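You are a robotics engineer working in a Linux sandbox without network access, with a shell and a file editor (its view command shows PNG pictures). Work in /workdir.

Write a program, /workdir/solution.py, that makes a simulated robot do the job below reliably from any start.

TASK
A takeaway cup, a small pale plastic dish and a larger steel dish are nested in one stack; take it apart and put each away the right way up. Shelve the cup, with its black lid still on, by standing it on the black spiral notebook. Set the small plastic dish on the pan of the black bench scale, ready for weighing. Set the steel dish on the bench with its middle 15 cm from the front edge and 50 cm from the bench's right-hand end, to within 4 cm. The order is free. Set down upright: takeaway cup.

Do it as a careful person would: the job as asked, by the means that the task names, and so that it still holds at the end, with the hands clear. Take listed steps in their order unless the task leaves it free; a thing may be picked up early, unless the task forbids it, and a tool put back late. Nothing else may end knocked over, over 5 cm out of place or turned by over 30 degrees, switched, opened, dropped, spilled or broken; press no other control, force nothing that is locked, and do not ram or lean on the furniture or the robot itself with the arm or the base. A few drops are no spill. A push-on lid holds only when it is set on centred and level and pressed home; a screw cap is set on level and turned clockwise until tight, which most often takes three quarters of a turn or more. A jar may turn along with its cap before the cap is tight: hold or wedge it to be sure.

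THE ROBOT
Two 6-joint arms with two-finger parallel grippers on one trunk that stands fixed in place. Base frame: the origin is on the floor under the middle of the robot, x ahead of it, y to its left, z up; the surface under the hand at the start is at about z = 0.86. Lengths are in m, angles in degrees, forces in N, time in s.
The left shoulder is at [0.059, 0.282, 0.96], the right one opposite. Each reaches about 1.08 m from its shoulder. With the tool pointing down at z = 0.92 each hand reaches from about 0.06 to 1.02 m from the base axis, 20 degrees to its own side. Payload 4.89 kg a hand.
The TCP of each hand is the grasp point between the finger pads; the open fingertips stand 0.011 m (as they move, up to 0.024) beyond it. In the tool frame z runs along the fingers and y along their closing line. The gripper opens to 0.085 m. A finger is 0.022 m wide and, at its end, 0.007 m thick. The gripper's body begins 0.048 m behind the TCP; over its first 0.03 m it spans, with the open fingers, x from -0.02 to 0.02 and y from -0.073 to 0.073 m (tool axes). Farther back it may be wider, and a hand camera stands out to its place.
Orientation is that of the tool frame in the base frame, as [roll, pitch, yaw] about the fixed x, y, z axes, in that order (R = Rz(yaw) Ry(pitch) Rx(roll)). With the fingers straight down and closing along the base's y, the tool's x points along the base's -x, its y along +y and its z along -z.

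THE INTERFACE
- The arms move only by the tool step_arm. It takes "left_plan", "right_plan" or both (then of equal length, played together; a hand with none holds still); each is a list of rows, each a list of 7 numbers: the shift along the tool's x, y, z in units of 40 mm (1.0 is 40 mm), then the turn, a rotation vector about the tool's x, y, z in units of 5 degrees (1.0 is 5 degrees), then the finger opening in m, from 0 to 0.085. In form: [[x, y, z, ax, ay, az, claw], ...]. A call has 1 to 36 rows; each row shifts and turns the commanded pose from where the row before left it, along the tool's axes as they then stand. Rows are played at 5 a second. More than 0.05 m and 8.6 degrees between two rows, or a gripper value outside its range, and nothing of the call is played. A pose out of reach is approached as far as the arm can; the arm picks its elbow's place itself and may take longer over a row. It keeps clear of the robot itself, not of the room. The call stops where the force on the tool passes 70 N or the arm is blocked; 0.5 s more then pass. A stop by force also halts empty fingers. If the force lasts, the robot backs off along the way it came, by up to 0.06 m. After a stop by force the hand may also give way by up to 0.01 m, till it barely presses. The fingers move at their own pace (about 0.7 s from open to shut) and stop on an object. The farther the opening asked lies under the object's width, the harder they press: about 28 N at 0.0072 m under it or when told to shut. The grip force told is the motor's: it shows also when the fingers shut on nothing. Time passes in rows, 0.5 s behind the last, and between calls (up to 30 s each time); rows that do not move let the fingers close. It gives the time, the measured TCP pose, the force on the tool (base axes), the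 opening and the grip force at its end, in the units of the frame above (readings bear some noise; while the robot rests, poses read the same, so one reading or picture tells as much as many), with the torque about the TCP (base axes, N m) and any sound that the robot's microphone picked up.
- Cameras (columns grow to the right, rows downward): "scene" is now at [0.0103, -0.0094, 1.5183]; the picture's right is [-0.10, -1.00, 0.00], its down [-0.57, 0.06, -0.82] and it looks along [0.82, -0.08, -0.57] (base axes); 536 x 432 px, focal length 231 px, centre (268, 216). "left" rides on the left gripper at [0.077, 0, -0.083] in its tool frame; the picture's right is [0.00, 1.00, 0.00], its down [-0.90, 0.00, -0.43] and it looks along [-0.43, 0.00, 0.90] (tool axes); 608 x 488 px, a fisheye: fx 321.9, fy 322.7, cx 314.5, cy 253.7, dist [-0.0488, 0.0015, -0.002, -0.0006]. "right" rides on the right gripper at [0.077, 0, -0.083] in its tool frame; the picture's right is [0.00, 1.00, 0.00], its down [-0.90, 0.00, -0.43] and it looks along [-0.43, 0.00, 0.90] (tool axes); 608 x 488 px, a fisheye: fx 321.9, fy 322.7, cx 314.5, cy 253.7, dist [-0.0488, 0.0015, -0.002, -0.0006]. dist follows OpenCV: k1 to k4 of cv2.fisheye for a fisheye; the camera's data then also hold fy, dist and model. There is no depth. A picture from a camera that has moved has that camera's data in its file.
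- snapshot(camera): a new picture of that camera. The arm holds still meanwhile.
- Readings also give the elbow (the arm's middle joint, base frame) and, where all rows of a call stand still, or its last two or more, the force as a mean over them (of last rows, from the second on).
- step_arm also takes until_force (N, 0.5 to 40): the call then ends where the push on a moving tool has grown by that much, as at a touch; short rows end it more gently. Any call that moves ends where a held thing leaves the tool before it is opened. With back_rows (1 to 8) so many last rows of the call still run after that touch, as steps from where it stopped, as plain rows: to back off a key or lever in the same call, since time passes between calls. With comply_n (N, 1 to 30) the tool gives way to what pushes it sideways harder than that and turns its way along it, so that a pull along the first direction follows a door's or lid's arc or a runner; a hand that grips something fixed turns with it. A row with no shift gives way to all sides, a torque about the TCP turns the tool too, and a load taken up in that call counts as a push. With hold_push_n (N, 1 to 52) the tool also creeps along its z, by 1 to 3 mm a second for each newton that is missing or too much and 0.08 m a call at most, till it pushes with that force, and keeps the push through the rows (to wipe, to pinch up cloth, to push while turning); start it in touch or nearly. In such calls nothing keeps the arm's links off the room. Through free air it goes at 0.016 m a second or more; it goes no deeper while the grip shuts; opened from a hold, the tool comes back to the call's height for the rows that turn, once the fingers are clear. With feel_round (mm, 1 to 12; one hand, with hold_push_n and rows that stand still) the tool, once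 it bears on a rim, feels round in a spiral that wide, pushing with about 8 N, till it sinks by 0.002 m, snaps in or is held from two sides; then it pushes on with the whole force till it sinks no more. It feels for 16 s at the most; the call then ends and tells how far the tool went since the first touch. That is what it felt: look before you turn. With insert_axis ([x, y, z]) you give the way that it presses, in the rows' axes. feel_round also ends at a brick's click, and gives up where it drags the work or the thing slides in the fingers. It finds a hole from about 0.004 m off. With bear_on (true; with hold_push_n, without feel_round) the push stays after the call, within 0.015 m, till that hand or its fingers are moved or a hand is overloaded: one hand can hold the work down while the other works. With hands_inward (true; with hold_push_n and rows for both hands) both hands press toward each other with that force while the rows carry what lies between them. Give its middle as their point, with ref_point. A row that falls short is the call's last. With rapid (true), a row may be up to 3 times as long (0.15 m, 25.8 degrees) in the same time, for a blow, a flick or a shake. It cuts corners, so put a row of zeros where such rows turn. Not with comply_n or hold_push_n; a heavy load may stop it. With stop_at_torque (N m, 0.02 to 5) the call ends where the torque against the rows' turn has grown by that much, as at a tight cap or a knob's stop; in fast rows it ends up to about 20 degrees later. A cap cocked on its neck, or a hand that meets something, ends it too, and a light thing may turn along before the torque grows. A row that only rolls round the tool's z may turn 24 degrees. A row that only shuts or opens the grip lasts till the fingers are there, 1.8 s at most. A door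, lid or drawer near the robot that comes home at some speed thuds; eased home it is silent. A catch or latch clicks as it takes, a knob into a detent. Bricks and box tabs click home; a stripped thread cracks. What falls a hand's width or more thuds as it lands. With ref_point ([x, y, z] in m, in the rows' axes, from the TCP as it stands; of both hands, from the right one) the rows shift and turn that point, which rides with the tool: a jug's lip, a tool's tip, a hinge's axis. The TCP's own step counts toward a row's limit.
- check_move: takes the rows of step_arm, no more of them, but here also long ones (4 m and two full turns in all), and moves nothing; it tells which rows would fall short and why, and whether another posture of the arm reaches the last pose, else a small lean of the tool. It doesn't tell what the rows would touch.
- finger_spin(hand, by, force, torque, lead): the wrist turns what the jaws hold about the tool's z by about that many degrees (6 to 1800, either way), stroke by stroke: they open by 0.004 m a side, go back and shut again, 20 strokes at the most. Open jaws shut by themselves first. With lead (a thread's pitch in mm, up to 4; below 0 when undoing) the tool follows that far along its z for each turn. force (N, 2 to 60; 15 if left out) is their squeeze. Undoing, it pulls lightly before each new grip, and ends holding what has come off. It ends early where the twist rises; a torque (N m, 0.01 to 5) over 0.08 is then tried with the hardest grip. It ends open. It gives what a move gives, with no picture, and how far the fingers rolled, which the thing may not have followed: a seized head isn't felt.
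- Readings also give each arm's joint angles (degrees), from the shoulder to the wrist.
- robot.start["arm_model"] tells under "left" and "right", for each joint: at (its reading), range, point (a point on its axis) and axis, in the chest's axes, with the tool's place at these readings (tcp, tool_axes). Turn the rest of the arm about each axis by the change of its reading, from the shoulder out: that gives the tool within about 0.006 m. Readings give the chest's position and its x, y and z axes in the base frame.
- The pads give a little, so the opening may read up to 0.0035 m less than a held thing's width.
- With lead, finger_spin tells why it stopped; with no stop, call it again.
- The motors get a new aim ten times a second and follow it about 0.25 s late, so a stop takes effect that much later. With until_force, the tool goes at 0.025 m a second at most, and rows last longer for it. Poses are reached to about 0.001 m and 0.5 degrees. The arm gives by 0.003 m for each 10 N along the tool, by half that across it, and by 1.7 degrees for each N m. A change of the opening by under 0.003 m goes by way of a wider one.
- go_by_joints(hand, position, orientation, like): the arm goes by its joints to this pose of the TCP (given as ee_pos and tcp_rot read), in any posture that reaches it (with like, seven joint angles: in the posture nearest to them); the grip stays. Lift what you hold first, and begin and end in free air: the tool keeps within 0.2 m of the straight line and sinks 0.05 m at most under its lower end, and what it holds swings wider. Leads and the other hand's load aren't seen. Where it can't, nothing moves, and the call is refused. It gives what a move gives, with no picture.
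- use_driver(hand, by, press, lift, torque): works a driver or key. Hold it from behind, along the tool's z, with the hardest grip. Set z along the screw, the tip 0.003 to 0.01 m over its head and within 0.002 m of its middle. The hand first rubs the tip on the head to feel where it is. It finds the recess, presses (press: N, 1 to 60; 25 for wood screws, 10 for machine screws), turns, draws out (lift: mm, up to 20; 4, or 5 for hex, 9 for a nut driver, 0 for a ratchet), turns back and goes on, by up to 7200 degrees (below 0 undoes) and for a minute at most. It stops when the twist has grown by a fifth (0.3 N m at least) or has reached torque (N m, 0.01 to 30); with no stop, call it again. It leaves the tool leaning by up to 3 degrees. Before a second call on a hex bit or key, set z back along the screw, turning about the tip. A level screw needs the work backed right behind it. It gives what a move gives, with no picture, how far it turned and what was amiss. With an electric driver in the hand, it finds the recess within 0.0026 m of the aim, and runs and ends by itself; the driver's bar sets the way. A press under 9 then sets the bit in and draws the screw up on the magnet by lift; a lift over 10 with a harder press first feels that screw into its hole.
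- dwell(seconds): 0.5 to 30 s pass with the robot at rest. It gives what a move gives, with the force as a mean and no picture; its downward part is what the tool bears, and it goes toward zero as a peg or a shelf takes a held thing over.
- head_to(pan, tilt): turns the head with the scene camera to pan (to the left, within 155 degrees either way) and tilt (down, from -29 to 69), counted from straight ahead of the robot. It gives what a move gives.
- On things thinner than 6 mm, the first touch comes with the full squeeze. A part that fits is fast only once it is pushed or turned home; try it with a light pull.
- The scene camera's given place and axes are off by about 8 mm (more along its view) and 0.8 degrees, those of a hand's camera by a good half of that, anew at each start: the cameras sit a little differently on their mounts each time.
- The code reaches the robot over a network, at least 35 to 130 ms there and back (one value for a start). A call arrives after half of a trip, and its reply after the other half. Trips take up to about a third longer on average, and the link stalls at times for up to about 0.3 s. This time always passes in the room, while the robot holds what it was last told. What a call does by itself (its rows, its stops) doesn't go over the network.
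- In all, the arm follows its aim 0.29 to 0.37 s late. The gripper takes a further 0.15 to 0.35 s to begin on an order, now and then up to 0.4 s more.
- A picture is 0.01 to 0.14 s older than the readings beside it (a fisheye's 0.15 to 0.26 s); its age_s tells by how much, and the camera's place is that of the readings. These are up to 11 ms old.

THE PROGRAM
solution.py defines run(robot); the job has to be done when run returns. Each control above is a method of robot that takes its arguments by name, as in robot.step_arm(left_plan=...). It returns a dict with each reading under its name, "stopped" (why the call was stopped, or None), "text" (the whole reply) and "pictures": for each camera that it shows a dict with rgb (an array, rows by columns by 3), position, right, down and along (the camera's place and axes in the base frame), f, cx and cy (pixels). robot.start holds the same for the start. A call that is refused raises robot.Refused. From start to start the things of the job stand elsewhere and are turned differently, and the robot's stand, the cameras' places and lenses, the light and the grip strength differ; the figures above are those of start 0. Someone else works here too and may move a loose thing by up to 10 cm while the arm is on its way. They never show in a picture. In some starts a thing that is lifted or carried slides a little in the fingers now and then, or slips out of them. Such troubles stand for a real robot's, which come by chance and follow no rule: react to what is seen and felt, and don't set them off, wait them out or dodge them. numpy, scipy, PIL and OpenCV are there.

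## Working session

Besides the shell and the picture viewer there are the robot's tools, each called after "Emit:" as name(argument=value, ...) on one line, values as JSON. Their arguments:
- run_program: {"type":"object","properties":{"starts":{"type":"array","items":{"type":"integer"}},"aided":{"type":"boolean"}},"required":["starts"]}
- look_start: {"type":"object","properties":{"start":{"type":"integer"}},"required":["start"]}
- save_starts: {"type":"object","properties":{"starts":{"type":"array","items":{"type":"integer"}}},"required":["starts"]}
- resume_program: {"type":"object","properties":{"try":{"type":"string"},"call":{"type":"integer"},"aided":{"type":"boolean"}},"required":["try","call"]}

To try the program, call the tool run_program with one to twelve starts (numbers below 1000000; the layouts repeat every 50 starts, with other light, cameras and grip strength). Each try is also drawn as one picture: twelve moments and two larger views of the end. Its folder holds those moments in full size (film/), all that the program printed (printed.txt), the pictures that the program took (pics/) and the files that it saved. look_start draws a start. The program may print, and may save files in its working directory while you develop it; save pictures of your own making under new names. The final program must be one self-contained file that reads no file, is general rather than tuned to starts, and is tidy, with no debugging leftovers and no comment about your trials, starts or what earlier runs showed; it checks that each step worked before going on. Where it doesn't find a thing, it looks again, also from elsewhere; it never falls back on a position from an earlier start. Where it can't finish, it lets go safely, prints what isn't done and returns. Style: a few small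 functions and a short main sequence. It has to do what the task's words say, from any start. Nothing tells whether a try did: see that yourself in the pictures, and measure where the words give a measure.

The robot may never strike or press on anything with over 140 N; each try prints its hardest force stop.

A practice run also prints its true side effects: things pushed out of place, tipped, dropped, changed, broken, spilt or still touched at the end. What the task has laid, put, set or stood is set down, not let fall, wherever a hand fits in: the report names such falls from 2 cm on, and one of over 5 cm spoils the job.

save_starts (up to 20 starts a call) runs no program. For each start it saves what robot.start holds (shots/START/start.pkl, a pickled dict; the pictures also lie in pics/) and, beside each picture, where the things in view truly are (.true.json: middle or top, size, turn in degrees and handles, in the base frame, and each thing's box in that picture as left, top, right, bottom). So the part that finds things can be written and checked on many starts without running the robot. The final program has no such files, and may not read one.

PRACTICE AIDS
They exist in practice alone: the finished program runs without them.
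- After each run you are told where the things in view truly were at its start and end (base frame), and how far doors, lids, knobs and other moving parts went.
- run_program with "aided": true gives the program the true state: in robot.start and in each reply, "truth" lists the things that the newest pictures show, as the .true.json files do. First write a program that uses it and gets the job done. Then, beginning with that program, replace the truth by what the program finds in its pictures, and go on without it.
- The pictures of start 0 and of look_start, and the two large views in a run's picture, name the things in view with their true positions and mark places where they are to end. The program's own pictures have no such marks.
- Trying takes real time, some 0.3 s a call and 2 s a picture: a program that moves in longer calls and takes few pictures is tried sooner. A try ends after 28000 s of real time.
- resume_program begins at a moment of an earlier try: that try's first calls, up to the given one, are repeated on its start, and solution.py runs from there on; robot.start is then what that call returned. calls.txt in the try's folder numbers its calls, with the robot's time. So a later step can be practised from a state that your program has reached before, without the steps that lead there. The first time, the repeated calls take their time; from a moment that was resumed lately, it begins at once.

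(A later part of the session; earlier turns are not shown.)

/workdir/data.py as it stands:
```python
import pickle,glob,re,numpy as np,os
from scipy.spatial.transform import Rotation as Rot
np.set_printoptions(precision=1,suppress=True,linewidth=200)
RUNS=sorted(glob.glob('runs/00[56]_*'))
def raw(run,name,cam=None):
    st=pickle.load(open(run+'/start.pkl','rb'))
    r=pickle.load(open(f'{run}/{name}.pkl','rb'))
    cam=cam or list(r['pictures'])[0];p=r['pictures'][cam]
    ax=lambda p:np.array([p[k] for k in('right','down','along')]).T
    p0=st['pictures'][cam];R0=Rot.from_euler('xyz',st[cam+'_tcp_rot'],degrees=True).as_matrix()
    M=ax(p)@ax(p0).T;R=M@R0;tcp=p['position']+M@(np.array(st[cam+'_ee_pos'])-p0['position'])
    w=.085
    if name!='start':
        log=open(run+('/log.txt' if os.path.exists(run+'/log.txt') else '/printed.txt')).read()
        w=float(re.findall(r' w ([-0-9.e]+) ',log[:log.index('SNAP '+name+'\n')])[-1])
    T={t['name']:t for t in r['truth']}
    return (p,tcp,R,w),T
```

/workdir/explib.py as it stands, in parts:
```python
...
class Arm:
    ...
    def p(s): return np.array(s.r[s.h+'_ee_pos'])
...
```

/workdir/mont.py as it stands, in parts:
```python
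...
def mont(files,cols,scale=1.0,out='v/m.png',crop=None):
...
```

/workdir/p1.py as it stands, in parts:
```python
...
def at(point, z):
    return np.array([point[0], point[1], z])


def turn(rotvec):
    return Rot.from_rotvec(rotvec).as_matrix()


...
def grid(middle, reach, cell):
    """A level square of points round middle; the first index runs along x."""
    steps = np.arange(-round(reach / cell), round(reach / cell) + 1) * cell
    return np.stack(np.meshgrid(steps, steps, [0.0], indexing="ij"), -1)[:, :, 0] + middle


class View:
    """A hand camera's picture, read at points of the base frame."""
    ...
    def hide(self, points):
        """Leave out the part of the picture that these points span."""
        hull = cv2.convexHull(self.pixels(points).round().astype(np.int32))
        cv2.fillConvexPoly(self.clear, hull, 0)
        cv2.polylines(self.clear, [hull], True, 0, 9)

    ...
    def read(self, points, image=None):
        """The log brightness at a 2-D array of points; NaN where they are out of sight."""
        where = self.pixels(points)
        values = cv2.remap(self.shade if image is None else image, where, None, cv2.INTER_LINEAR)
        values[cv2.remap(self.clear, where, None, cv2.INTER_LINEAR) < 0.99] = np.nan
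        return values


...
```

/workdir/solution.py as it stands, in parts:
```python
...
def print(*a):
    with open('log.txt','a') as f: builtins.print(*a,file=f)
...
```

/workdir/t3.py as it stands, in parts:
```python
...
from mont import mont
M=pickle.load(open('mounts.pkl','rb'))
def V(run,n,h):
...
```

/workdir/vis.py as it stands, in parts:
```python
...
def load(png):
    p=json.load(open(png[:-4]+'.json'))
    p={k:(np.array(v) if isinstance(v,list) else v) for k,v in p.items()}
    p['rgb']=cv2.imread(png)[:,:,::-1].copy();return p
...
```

```bash
cd /workdir && cat sh.py mont.py vis.py; ls runs; ls runs/005*/ | head -50
```

```text
import sys,pickle,cv2
from mont import mont
def pic(run,n):
    r=pickle.load(open(f'{run}/{n}.pkl','rb'));return list(r['pictures'].values())[0]
if __name__=='__main__':
    ims=[]
    for n in sys.argv[4:]:
        im=pic(sys.argv[1],n)['rgb'][:,:,::-1].copy();cv2.putText(im,n,(5,25),0,1,(0,255,0),2);ims.append(im)
    mont(ims,int(sys.argv[2]),float(sys.argv[3]),'v/a.png')
import cv2,numpy as np,sys
def mont(files,cols,scale=1.0,out='v/m.png',crop=None):
    ims=[cv2.imread(f) if isinstance(f,str) else f for f in files]
    if crop: ims=[i[crop[1]:crop[3],crop[0]:crop[2]] for i in ims]
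    ims=[cv2.resize(i,None,fx=scale,fy=scale,interpolation=cv2.INTER_CUBIC if scale>1 else cv2.INTER_AREA) for i in ims]
    h=max(i.shape[0] for i in ims);w=max(i.shape[1] for i in ims)
    rows=(len(ims)+cols-1)//cols
    M=np.zeros((h*rows,w*cols,3),np.uint8)
    for k,i in enumerate(ims): M[k//cols*h:k//cols*h+i.shape[0],k%cols*w:k%cols*w+i.shape[1]]=i
    cv2.imwrite(out,M)
if __name__=='__main__':
    mont(sys.argv[4:],int(sys.argv[2]),float(sys.argv[3]),sys.argv[1])
import numpy as np,cv2,pickle,json
np.set_printoptions(precision=4,suppress=True,linewidth=200)
def load(png):
    p=json.load(open(png[:-4]+'.json'))
    p={k:(np.array(v) if isinstance(v,list) else v) for k,v in p.items()}
    p['rgb']=cv2.imread(png)[:,:,::-1].copy();return p
def project(pic,P):
    d=np.asarray(P,float)-pic['position']
    x,y,z=d@pic['right'],d@pic['down'],d@pic['along']
    if 'dist' in pic:
        r=np.hypot(x,y)+1e-12;th=np.arctan2(r,z);k=pic['dist']
        s=th*(1+k[0]*th**2+k[1]*th**4+k[2]*th**6+k[3]*th**8)/r
        s=np.where(th<1.3,s,1e4)
    else: s=1/np.maximum(z,1e-4)
    return np.stack([pic['cx']+pic['f']*x*s,pic['cy']+pic.get('fy',pic['f'])*y*s],-1)
def plane(pic,O,U,V,nu,nv):
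    i,j=np.meshgrid(np.arange(nu),np.arange(nv))
    uv=project(pic,np.array(O)+i[...,None]*np.array(U)+j[...,None]*np.array(V)).astype(np.float32)
    return cv2.remap(pic['rgb'],uv[...,0],uv[...,1],cv2.INTER_CUBIC)[:,:,::-1].copy()
def top(pic,z,x0,x1,y0,y1,res,grid=.05):
    im=plane(pic,[x1,y1,z],[0,-res,0],[-res,0,0],int((y1-y0)/res),int((x1-x0)/res))
    if grid:
        for x in np.arange(np.ceil(x0/grid),x1/grid)*grid:
            for y in np.arange(np.ceil(y0/grid),y1/grid)*grid:
                cv2.drawMarker(im,(int(round((y1-y)/res)),int(round((x1-x)/res))),(0,255,0),cv2.MARKER_CROSS,7)
            cv2.putText(im,'%.2f'%x,(0,int((x1-x)/res)),0,.4,(0,255,255))
        for y in np.arange(np.ceil(y0/grid),y1/grid)*grid: cv2.putText(im,'%.2f'%y,(int((y1-y)/res)-14,10),0,.35,(0,255,255))
    return im
def rings(pic,rs,scale,crop):
    im=cv2.resize(pic['rgb'][:,:,::-1],None,fx=scale,fy=scale,interpolation=cv2.INTER_CUBIC)
    a=np.linspace(0,2*np.pi,72)
    for k,(x,y,z,r) in enumerate(rs):
        for u,v in (project(pic,np.c_[x+r*np.cos(a),y+r*np.sin(a),z+0*a])+.5)*scale-.5:
            cv2.circle(im,(int(round(u)),int(round(v))),1,[(0,255,0),(0,0,255),(255,255,0),(255,0,255)][k%4],-1)
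    return im[crop[1]*scale:crop[3]*scale,crop[0]*scale:crop[2]*scale]
003_start0
004_start0
005_start1
005_start2
005_start22
005_start3
005_start5
005_start6
006_start10
006_start12
006_start14
006_start16
006_start19
006_start20
006_start30
006_start32
006_start4
006_start7
006_start8
006_start9
runs/005_start1/:
cal_left0.pkl
cal_left1.pkl
cal_left2.pkl
cal_left3.pkl
cal_right0.pkl
cal_right1.pkl
cal_right2.pkl
cal_right3.pkl
calls.txt
film
film.png
held1.pkl
m0.pkl
m1.pkl
m3.pkl
m5.pkl
m6.pkl
m7.pkl
nb0.pkl
nb0b.pkl
nb0s.pkl
nb1.pkl
nb4.pkl
nb5.pkl
pics
printed.txt
s0.pkl
s1.pkl
s3.pkl
s4.pkl
s5.pkl
scale.pkl
side0.pkl
side1.pkl
side2.pkl
solution.py
start.pkl
top.pkl

runs/005_start2/:
cal_left0.pkl
cal_left1.pkl
cal_left2.pkl
cal_left3.pkl
cal_right0.pkl
cal_right1.pkl
cal_right2.pkl
cal_right3.pkl
calls.txt
```

```bash
cd /workdir && python sh.py runs/006_start10 4 0.62 top side0 side1 side2 held1 nb0 nb0b nb1 nb4 nb5 scale m0 m1 m3 m5 m6 m7 s0 s1 s3 && cp v/a.png v/b.png && python sh.py runs/006_start10 3 0.8 cal_right0 cal_right1 cal_right2 cal_right3 cal_left2 nb0s
```

```text
(no output)
```

View /workdir/v/b.png

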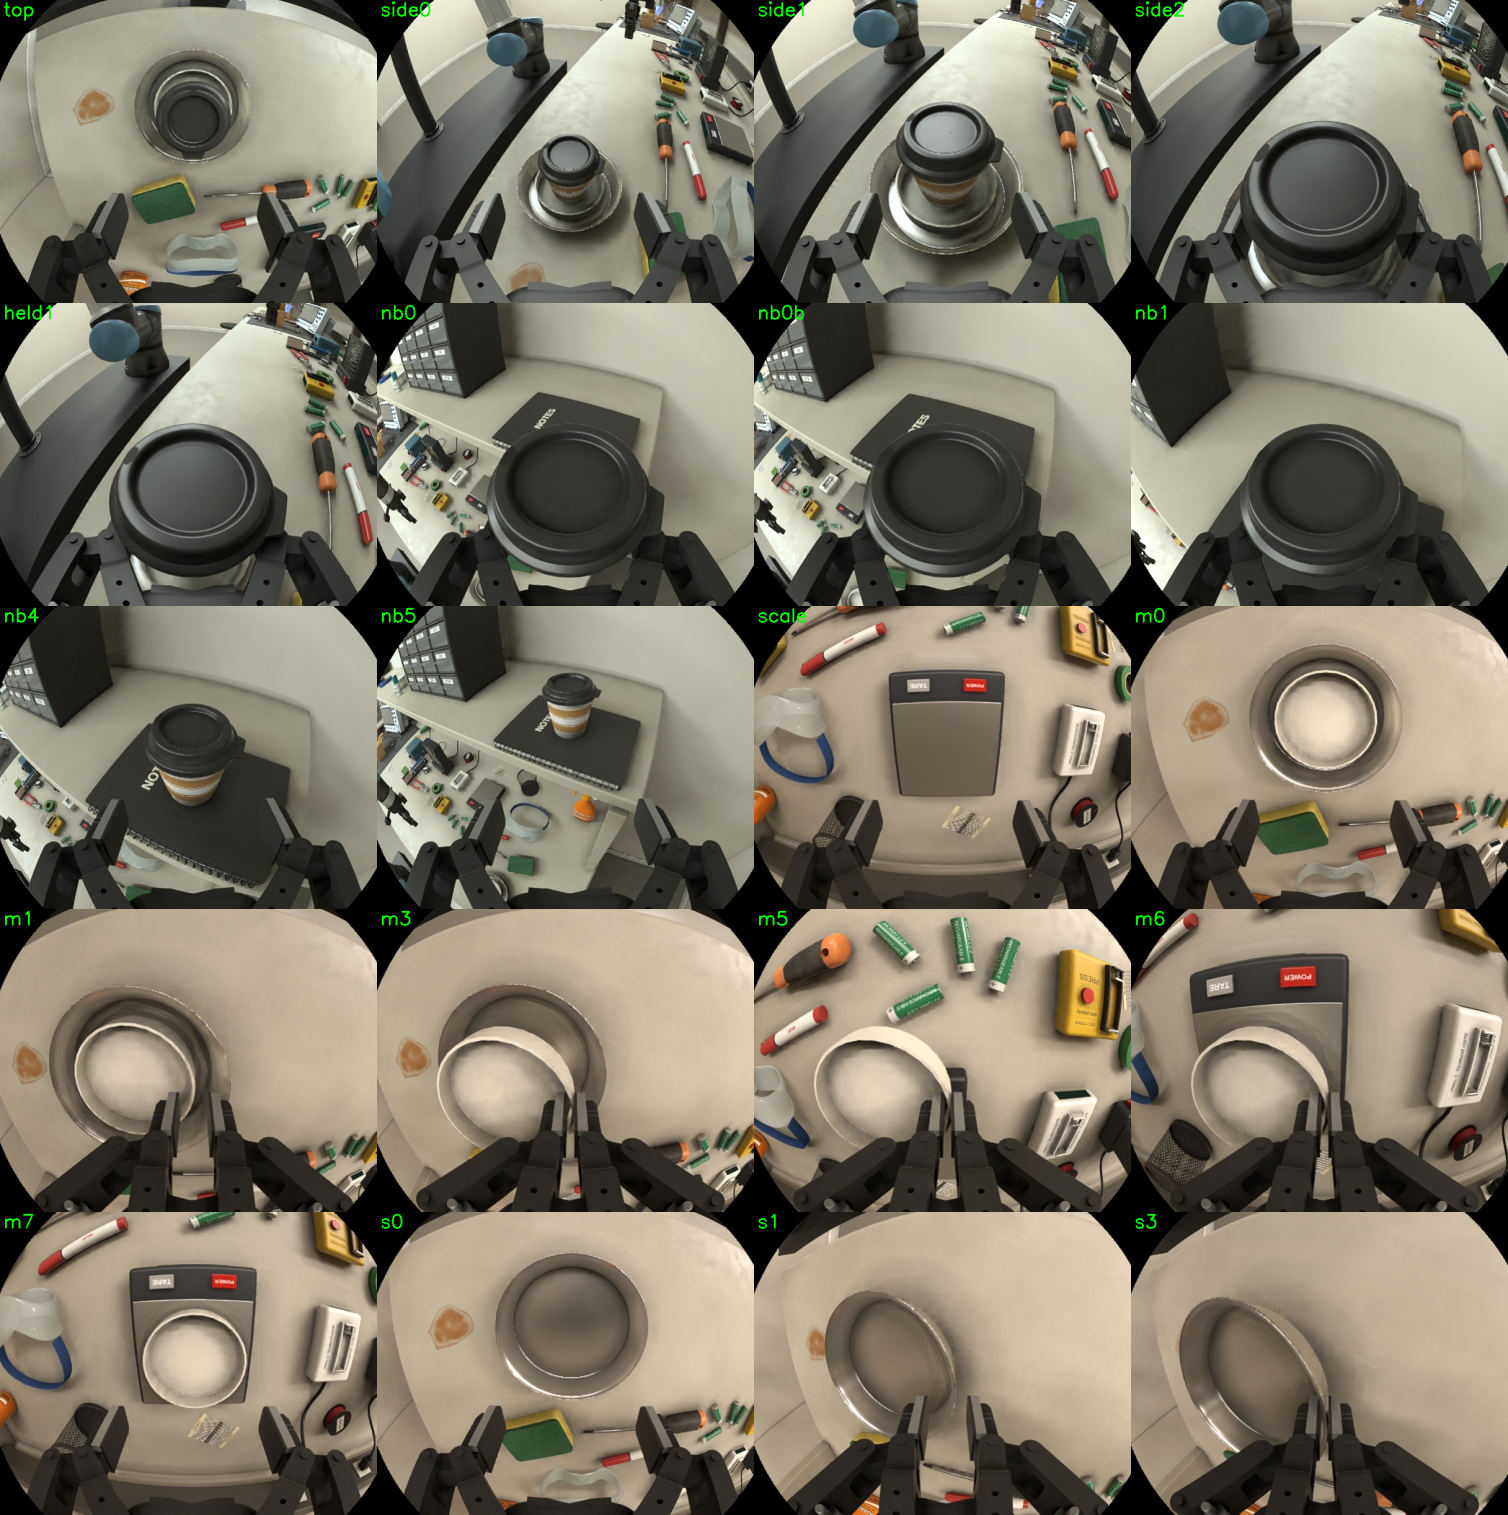

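View /workdir/v/a.png

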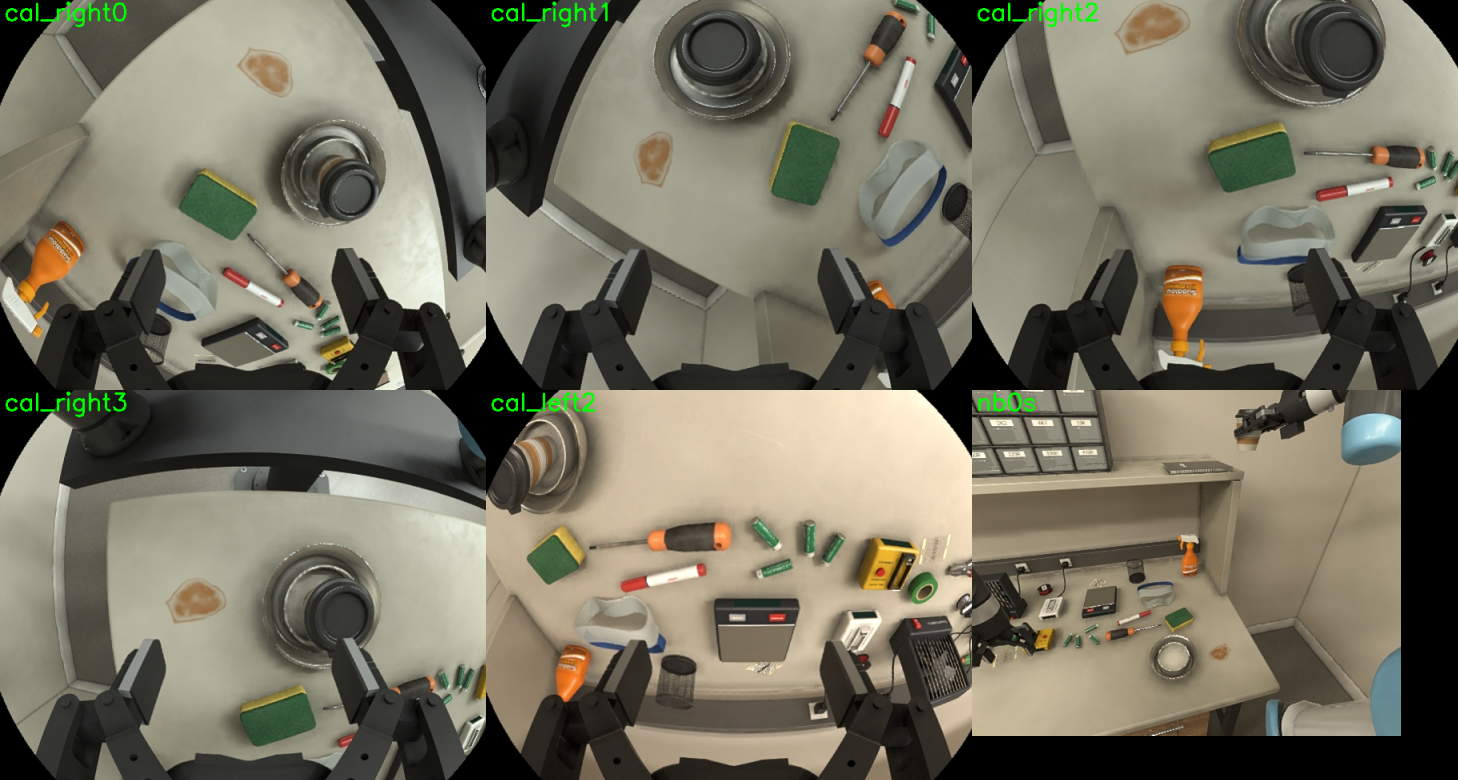

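```bash
cd /workdir && cat > t4.py <<'EOF'
from data import *
import p1,cv2,sys
from mont import mont
M=pickle.load(open('mounts.pkl','rb'))
ims=[]
name,obj,z,h=sys.argv[1],sys.argv[2],float(sys.argv[3]),sys.argv[4]
for run in RUNS:
    try: a,T=raw(run,name,h)
    except Exception as e: print(run,e);continue
    v=p1.View(*a,M[run,h])
    if obj not in T: continue
    c=np.array(T[obj].get('centre',T[obj].get('top')))
    g=p1.grid(p1.at(c,z),float(sys.argv[5]),float(sys.argv[5])/125)
    im=np.nan_to_num(v.read(g,v.picture['rgb'].astype(np.float32)))[::-1,::-1,::-1].astype(np.uint8).copy()
    cv2.putText(im,run.split('start')[1],(3,18),0,.6,(0,255,0),1)
    ims.append(im)
mont(ims,6,1,sys.argv[6])
EOF
python t4.py s5 'steel parts dish' .902 left .095 v/a.png; python t4.py top 'lid' .95 right .07 v/b.png
```

```text
(no output)
```

View /workdir/v/a.png

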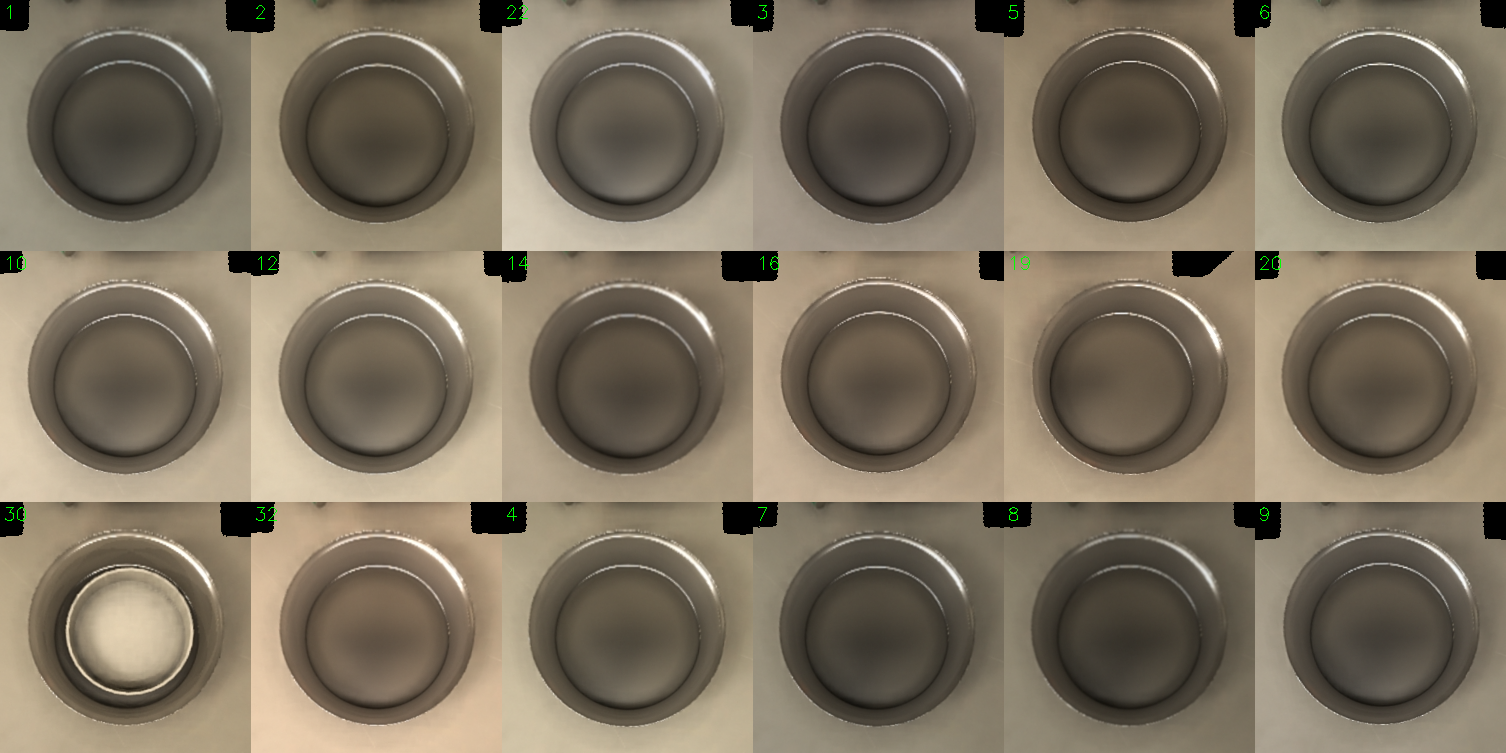

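View /workdir/v/b.png

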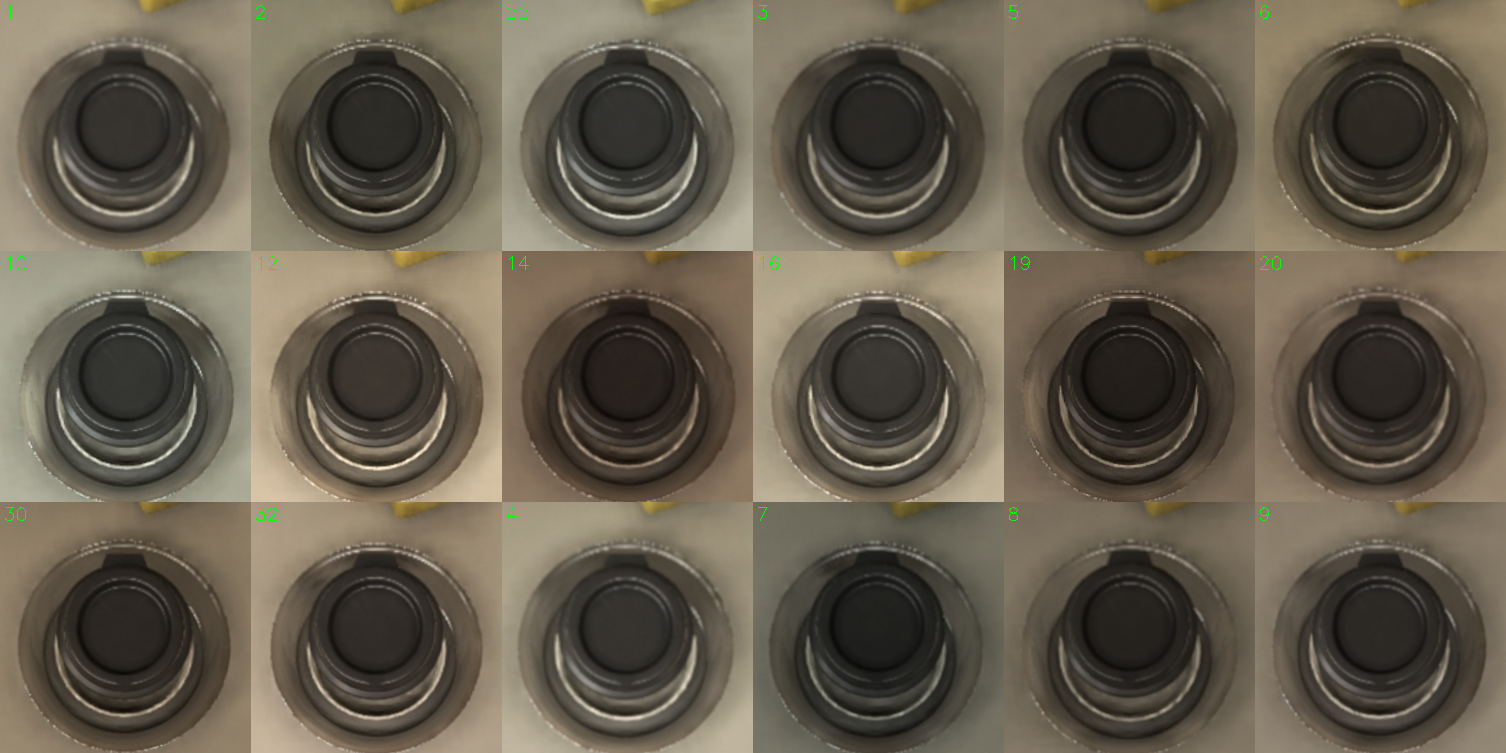

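```bash
cd /workdir && cat > p2.py <<'EOF'
from p1 import *
from collections import namedtuple

Thing = namedtuple("Thing", "name outline heights turns play least")


def ring(radius, z=0.0, count=48):
    angles = np.arange(count) * 2 * np.pi / count
    return np.c_[radius * np.cos(angles), radius * np.sin(angles), np.full(count, z)]


def frame(middle, half, grow, count=12):
    """Points along the four sides of a level rectangle, each side moved outward by grow."""
    steps = np.linspace(-1, 1, 2 * count + 1)[1::2]
    sides = [(s * (half[0] + grow), t * half[1], 0) for s in (-1, 1) for t in steps]
    ends = [(t * half[0], s * (half[1] + grow), 0) for s in (-1, 1) for t in steps]
    return np.array(sides + ends) + middle


def lid_outline(gap):
    return ring(0.0375 - gap), ring(0.0375 + gap)


def plastic_outline(gap):
    return np.r_[ring(0.047 - 1.5 * gap), ring(0.05 + 1.5 * gap)], np.r_[ring(0.0485), ring(0.0485)]


def steel_outline(gap):
    return np.r_[ring(0.0735 - gap), ring(0.0615, -0.028, 16)], np.r_[ring(0.0735 + gap), ring(0.0615 + 1.5 * gap, -0.028, 16)]


def notebook_outline(gap):
    return [frame(0, (0.105, 0.0775), s * 1.5*gap) for s in (-1, 1)]


def scale_outline(gap):
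    return [np.r_[frame((-0.0155, 0, -0.003), (0.0775, 0.062), s * gap),
                  frame((-0.078, 0.03, 0), (0.007, 0.012), -s * gap, 2),
                  frame((-0.078, -0.03, 0), (0.007, 0.012), -s * gap, 2)] for s in (-1, 1)]


def match(views, thing, poses, gap):
    """How well the thing's outline follows edges in the views at each pose (place, rotation vector); 1 at best."""
    axes = turn(poses[:, 3:]).transpose(0, 2, 1)
    dark, light = (poses[:, None, :3] + points @ axes for points in thing.outline(gap))
    steps = np.tanh(np.hstack([view.read(light) - view.read(dark) for view in views]) / K)
    return np.nansum(steps, 1) / np.maximum(np.isfinite(steps).sum(1), 0.6 * steps.shape[1])
K=.15

def refine(views, thing, pose):
    random = np.random.default_rng(0)
    for gap in (0.004, 0.004, 0.003, 0.003, 0.002, 0.002, 0.0015, 0.001, 0.001):
        poses = pose + random.normal(size=(150, 6)) * thing.play * gap / 0.004
        pose = poses[np.argsort(match(views, thing, poses, gap))[-12:]].mean(0)
    return match(views, thing, pose[None], 0.002)[0], pose


def locate(views, thing, near, reach):
    places = grid(at(near, 0), reach, 0.004).reshape(-1, 3)
    poses = np.concatenate([np.c_[places + [0, 0, z], places * 0 + [0, 0, yaw]] for z in thing.heights for yaw in thing.turns])
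    scores = np.concatenate([match(views, thing, part, 0.004) for part in np.array_split(poses, len(poses) // 2000 + 1)])
    found = []
    for _ in range(3):
        best = poses[np.argmax(scores)]
        found.append(refine(views, thing, best)+(scores.max(),))
        scores[np.linalg.norm(poses[:, :2] - best[:2], axis=1) < 0.015] = -1
    return found

CUP = Thing("cup", lid_outline, [0.95], [0], [.003, .003, 0, 0, 0, 0], .5)
PLASTIC = Thing("plastic", plastic_outline, [0.882, 0.896, 0.911], [0], [.003, .003, .005, 0, 0, 0], .5)
STEEL = Thing("steel", steel_outline, [0.902], [0], [.003, .003, 0, 0, 0, 0], .5)
NOTEBOOK = Thing("notebook", notebook_outline, [1.399], np.radians(np.arange(0, 180, 8)), [.004, .004, 0, 0, 0, .05], .5)
SCALE = Thing("scale", scale_outline, [0.889], np.radians([-8,0,8]), [.003, .003, 0, 0, 0, .05], .5)
EOF
cat > t5.py <<'EOF'
from data import *
import p2,cv2,sys,time
from p2 import *
M=pickle.load(open('mounts.pkl','rb'))
def test(names,obj,thing,h,reach=.12,runs=RUNS,hide=None):
    print('==',names,obj)
    for run in runs:
        try: vs=[View(*raw(run,n,h)[0],M[run,h]) for n in names];T=raw(run,names[0],h)[1]
        except FileNotFoundError as e: continue
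        if hide:
            for v,n in zip(vs,names): hide(v,*raw(run,n,h)[0][1:3])
        T={**raw(run,'start',h)[1],**T}
        c=np.array(T[obj].get('centre',T[obj].get('top')))
        t=time.time();f=sorted(locate(vs,thing,c+[.011,.017,0],reach),key=lambda a:-a[0])
        print(run[9:],'%.1fs'%(time.time()-t),' | '.join('%.2f(%.2f) %s z%.1f %s'%(s,s0,(p-np.r_[c,0,0,0])[:2]*1000,p[2]*1000,np.degrees(p[3:]) if p[3:].any() else '') for s,p,s0 in f[:2]))
if __name__=='__main__':
    R=RUNS[::2]
    test(['top'],'takeaway cup',CUP,'right',runs=R)
    test(['side1'],'takeaway cup',CUP,'right',runs=R)
    test(['start','cal_right0','cal_right1','cal_right3'],'takeaway cup',CUP,'right',.25,runs=R)
    test(['m0'],'mint dish',PLASTIC,'left',runs=R)
    test(['m7'],'mint dish',PLASTIC,'left',runs=R)
    test(['s0'],'steel parts dish',STEEL,'left',runs=R)
    test(['scale'],'scale pan',SCALE,'left',runs=R)
    test(['nb5'],'notebook',NOTEBOOK,'right',runs=R)
EOF
python t5.py
```

```text
== ['top'] takeaway cup
start1 0.0s 0.87(0.86) [3.2 0.7] z950.0  | 0.58(0.80) [103.9 -40.3] z950.0 
start22 0.0s 0.88(0.91) [3.3 0.4] z950.0  | 0.54(0.75) [105.5 -40.5] z950.0 
start5 0.0s 0.91(0.92) [ 2.8 -0.6] z950.0  | 0.51(0.71) [101.4 -42.6] z950.0 
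start10 0.0s 0.89(0.91) [ 3.3 -0.8] z950.0  | 0.54(0.76) [100.4 -42.1] z950.0 
start14 0.0s 0.89(0.87) [ 3.3 -0.9] z950.0  | 0.52(0.76) [106.2 -40.8] z950.0 
start19 0.0s 0.91(0.89) [2.9 0. ] z950.0  | 0.55(0.76) [ 99.7 -40.9] z950.0 
start30 0.0s 0.90(0.88) [2.7 0.2] z950.0  | 0.57(0.77) [106.9 -39.2] z950.0 
start4 0.0s 0.89(0.88) [2.5 0.2] z950.0  | 0.54(0.73) [103.9 -40.7] z950.0 
start8 0.0s 0.89(0.89) [ 3.9 -0.3] z950.0  | 0.53(0.72) [100.7 -42.5] z950.0 
== ['side1'] takeaway cup
start1 0.0s 0.88(0.93) [-1.2  7.9] z950.0  | 0.65(0.77) [ 22.8 -35.5] z950.0 
start22 0.0s 0.90(0.94) [-1.2  7.3] z950.0  | 0.64(0.75) [ 22.9 -36.5] z950.0 
start5 0.0s 0.96(0.93) [-2.3  7.6] z950.0  | 0.64(0.67) [ 21.6 -39.4] z950.0 
start10 0.0s 0.87(0.88) [-2.1  6.7] z950.0  | 0.65(0.76) [ 22.3 -35.4] z950.0 
start14 0.0s 0.92(0.92) [-1.7  7.3] z950.0  | 0.68(0.76) [ 21.7 -38.4] z950.0 
start19 0.0s 0.84(0.96) [-1.4  7.4] z950.0  | 0.61(0.76) [ 21.1 -34.1] z950.0 
start30 0.0s 0.88(0.97) [-2.1  8.4] z950.0  | 0.64(0.71) [ 21.8 -35.9] z950.0 
start4 0.0s 0.92(0.96) [-2.2  9.8] z950.0  | 0.52(0.73) [ 23.6 -39.6] z950.0 
start8 0.0s 0.90(0.94) [-0.7  6.1] z950.0  | 0.65(0.75) [ 23.3 -37. ] z950.0 
== ['start', 'cal_right0', 'cal_right1', 'cal_right3'] takeaway cup
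start1 0.3s 0.76(0.84) [-0.5  0.9] z950.0  | 0.40(0.56) [135.6 -56. ] z950.0 
start22 0.3s 0.58(0.86) [ 0.7 -0.4] z950.0  | 0.33(0.45) [132.7 -80.5] z950.0 
start5 0.3s 0.79(0.93) [3.9 1.5] z950.0  | 0.36(0.53) [118.1 -76.8] z950.0 
start10 0.3s 0.77(0.85) [-1.  -0.9] z950.0  | 0.35(0.52) [131.5 -69.4] z950.0 
start14 0.3s 0.75(0.83) [-1.  -0.8] z950.0  | 0.36(0.54) [134.2 -67.9] z950.0 
start19 0.3s 0.85(0.88) [-0.8  0.7] z950.0  | 0.38(0.50) [ 56.7 -20.5] z950.0 
start30 0.3s 0.79(0.85) [-1.1  0.2] z950.0  | 0.35(0.54) [132.7 -66.5] z950.0 
start4 0.3s 0.82(0.84) [3.2 0.5] z950.0  | 0.35(0.47) [133.1 -80.2] z950.0 
start8 0.3s 0.82(0.91) [-0.3  0. ] z950.0  | 0.37(0.50) [-124.6  267.4] z950.0 
== ['m0'] mint dish
start1 0.1s 0.98(0.90) [0.5 0.2] z895.7  | 0.25(0.25) [128.7 -48.5] z911.4 
start22 0.1s 0.99(0.98) [0.  0.3] z894.9  | 0.24(0.29) [110.4  41.1] z899.8 
start5 0.1s 0.99(0.97) [0.2 0.7] z895.9  | 0.23(0.25) [ 19.1 -17.8] z896.7 
start10 0.2s 0.98(0.94) [-0.7  0.2] z895.2  | 0.20(0.23) [125.2 -47.4] z917.0 
start14 0.1s 0.98(0.94) [-0.6  0. ] z895.9  | 0.23(0.27) [128.3 -49.3] z914.4 
start19 0.1s 0.98(0.94) [-0.3  0. ] z895.9  | 0.22(0.27) [130.9 -48.7] z913.7 
start30 0.1s 0.99(0.93) [-0.2  0. ] z896.3  | 0.24(0.29) [127.2 -50.9] z910.6 
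start4 0.1s 0.99(0.92) [-0.9 -0.1] z897.0  | 0.22(0.30) [122.3 -56.7] z896.1 
start8 0.2s 0.98(0.98) [-0.1  0.7] z896.1  | 0.24(0.26) [121.6 -46.3] z923.6 
== ['m7'] mint dish
start1 0.1s 0.95(0.83) [-0.3 -0.1] z911.7  | 0.27(0.26) [18.1  2.8] z886.3 
start22 0.1s 0.95(0.96) [-0.9  0.6] z910.6  | 0.29(0.25) [16.9  2.3] z887.9 
start5 0.1s 0.97(0.96) [-1.   0.4] z911.3  | 0.29(0.29) [17.   7.3] z883.4 
start10 0.1s 0.96(0.75) [-1.9  0. ] z911.2  | 0.31(0.29) [16.1  1.9] z887.9 
start14 0.1s 0.96(0.83) [-1.5 -0.1] z911.5  | 0.31(0.26) [16.7  2.2] z887.5 
start19 0.1s 0.97(0.79) [-1.7 -0.3] z912.1  | 0.31(0.31) [16.9  3.5] z885.8 
start30 0.1s 0.00(0.00) [-110.  -103.8] z882.7  | 0.00(0.00) [-110.   -87.8] z882.7 
start4 0.1s 0.96(0.93) [-1.9  0.1] z912.8  | 0.30(0.30) [15.8  3.3] z888.3 
start8 0.1s 0.96(0.95) [-0.7  0.6] z912.1  | 0.29(0.33) [18.2  2.3] z887.7 
== ['s0'] steel parts dish
start1 0.0s 0.57(0.79) [-5.3  0.7] z902.0  | 0.35(0.44) [ 2.7 -5.3] z902.0 
start22 0.1s 0.52(0.45) [-6.1  0.9] z902.0  | 0.52(0.78) [-6.1  0.9] z902.0 
start5 0.1s 0.53(0.79) [-5.3  2. ] z902.0  | 0.32(0.45) [  1.8 -15.9] z902.0 
start10 0.1s 0.51(0.81) [-5.8  1.3] z902.0  | 0.51(0.45) [-5.8  1.3] z902.0 
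start14 0.1s 0.56(0.45) [-5.6  0.7] z902.0  | 0.56(0.48) [-5.6  0.8] z902.0 
start19 0.0s 0.50(0.47) [-5.5  0.6] z902.0  | 0.50(0.75) [-5.4  0.6] z902.0 
start30 0.0s 0.51(0.72) [-6.  -0.7] z902.0  | 0.51(0.54) [-6.  -0.8] z902.0 
start4 0.1s 0.56(0.90) [-5.7  0.8] z902.0  | 0.56(0.49) [-5.7  0.7] z902.0 
start8 0.0s 0.56(0.83) [-5.3  2. ] z902.0  | 0.31(0.48) [-6.1 19.3] z902.0 
== ['scale'] scale pan
start1 0.1s 0.99(0.59) [-0.6 -0.4] z889.0 [ 0.  0. -0.] | 0.98(0.93) [-0.6 -0.4] z889.0 [0.  0.  0.1]
start22 0.1s 0.99(0.55) [-0.8  0.1] z889.0 [ 0.   0.  -0.1] | 0.99(0.93) [-0.8  0.2] z889.0 [ 0.   0.  -0.1]
start5 0.1s 0.99(0.93) [-0.7  0.3] z889.0 [ 0.   0.  -0.2] | 0.53(0.58) [ -0.4 -11.3] z889.0 [ 0.   0.  -0.1]
start10 0.1s 0.99(0.95) [-1.6  0.2] z889.0 [ 0.  0. -0.] | 0.53(0.58) [ -1.4 -11.4] z889.0 [0.  0.  0.2]
start14 0.1s 0.98(0.58) [-1.3 -0.5] z889.0 [ 0.   0.  -0.1] | 0.98(0.93) [-1.3 -0.5] z889.0 [ 0.   0.  -0.1]
start19 0.1s 0.98(0.95) [-1.  -0.2] z889.0 [ 0.  0. -0.] | 0.49(0.44) [16.7 -0.1] z889.0 [ 0.   0.  -0.1]
start30 0.1s 0.99(0.94) [-0.7 -0.4] z889.0 [0.  0.  0.1] | 0.99(0.60) [-0.6 -0.7] z889.0 [ 0.  0. -0.]
start4 0.1s 0.85(0.94) [-0.7 -0. ] z889.0 [0. 0. 0.] | 0.60(0.59) [-0.7 -2.5] z889.0 [ 0.   0.  -1.4]
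start8 0.1s 0.96(0.54) [-0.7  0.2] z889.0 [ 0.   0.  -0.3] | 0.96(0.94) [-0.8  0.2] z889.0 [ 0.   0.  -0.1]
== ['nb5'] notebook
start1 0.4s 0.80(0.66) [-5.5 -0.7] z1399.0 [ 0.  0. 62.] | 0.77(0.79) [ 2.1 -5.5] z1399.0 [ 0.   0.  61.2]
start22 0.4s 0.74(0.75) [-5.6 -5.4] z1399.0 [ 0.   0.  53.5] | 0.59(0.58) [-10.3  -7.3] z1399.0 [ 0.   0.  49.7]
start5 0.4s 0.79(0.76) [ 0.1 -1.8] z1399.0 [ 0.   0.  11.5] | 0.57(0.64) [-93.9 -19.8] z1399.0 [0.  0.  8.3]
start10 0.5s 0.83(0.87) [-3.3 -0.1] z1399.0 [ 0.   0.  91.3] | 0.80(0.65) [4.7 0.4] z1399.0 [ 0.   0.  91.3]
start14 0.4s 0.74(0.80) [-5.5 -7.7] z1399.0 [ 0.   0.  56.3] | 0.68(0.67) [-10.1  -7.1] z1399.0 [ 0.   0.  54.2]
start19 0.4s 0.80(0.77) [-1.9 -1.2] z1399.0 [ 0.   0.  -0.5] | 0.78(0.75) [-10.8  -0.9] z1399.0 [0.  0.  0.7]
start30 0.4s 0.78(0.81) [-6.6 -5.1] z1399.0 [  0.    0.  145.4] | 0.77(0.65) [-6.7 -5.2] z1399.0 [  0.    0.  145.5]
start4 0.4s 0.88(0.61) [-8.7 -5.3] z1399.0 [ 0.   0.  19.2] | 0.88(0.88) [-8.7 -5.3] z1399.0 [ 0.  0. 19.]
start8 0.4s 0.84(0.82) [-1.6 -1.1] z1399.0 [ 0.   0.  14.2] | 0.70(0.71) [-8.5 -3.1] z1399.0 [ 0.   0.  14.3]
```

```bash
cd /workdir && cat > t6.py <<'EOF'
from data import *
import p1,cv2,sys
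from mont import mont
M=pickle.load(open('mounts.pkl','rb'))
def polar(name,obj,z,h,r0,r1,runs=RUNS):
    acc=[]
    for run in runs:
        try: a,T=raw(run,name,h)
        except Exception as e: continue
        if obj not in T or run.endswith(('t30','t19')): continue
        v=p1.View(*a,M[run,h])
        c=np.array(T[obj].get('centre',T[obj].get('top')))
        rr=np.arange(r0,r1,.0001)[:,None];an=np.radians(np.arange(0,360,.5))[None]
        g=np.stack([c[0]+rr*np.cos(an),c[1]+rr*np.sin(an),z+0*rr*an],-1)
        s=v.read(g);acc.append(s-np.nanmedian(s))
    m=np.nan_to_num(np.nanmean(acc,0));im=cv2.cvtColor(np.clip(128+130*m,0,255).astype(np.uint8),cv2.COLOR_GRAY2BGR)
    for r in np.arange(np.ceil(r0*200)/200,r1,.005):
        y=int((r-r0)*1e4);cv2.putText(im,'%.0f'%(r*1e3),(0,y+4),0,.4,(0,255,0))
        im[min(y,len(im)-1),20::10]=(0,255,0)
    cv2.putText(im,name,(300,15),0,.6,(0,0,255))
    return im
mont([polar('top','takeaway cup',.95,'right',.02,.052),polar('side1','takeaway cup',.95,'right',.024,.056),polar('side0','takeaway cup',.95,'right',.024,.056),
polar('s0','steel parts dish',.902,'left',.055,.087),polar('s1','steel parts dish',.902,'left',.055,.087),polar('s0','steel parts dish',.874,'left',.045,.077),polar('s1','steel parts dish',.874,'left',.045,.077),polar('m1','mint dish',.896,'left',.033,.065)],2,1,'v/a.png')
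EOF
python t6.py 2>&1 | grep -v Warn
```

```text
  m=np.nan_to_num(np.nanmean(acc,0));im=cv2.cvtColor(np.clip(128+130*m,0,255).astype(np.uint8),cv2.COLOR_GRAY2BGR)
```

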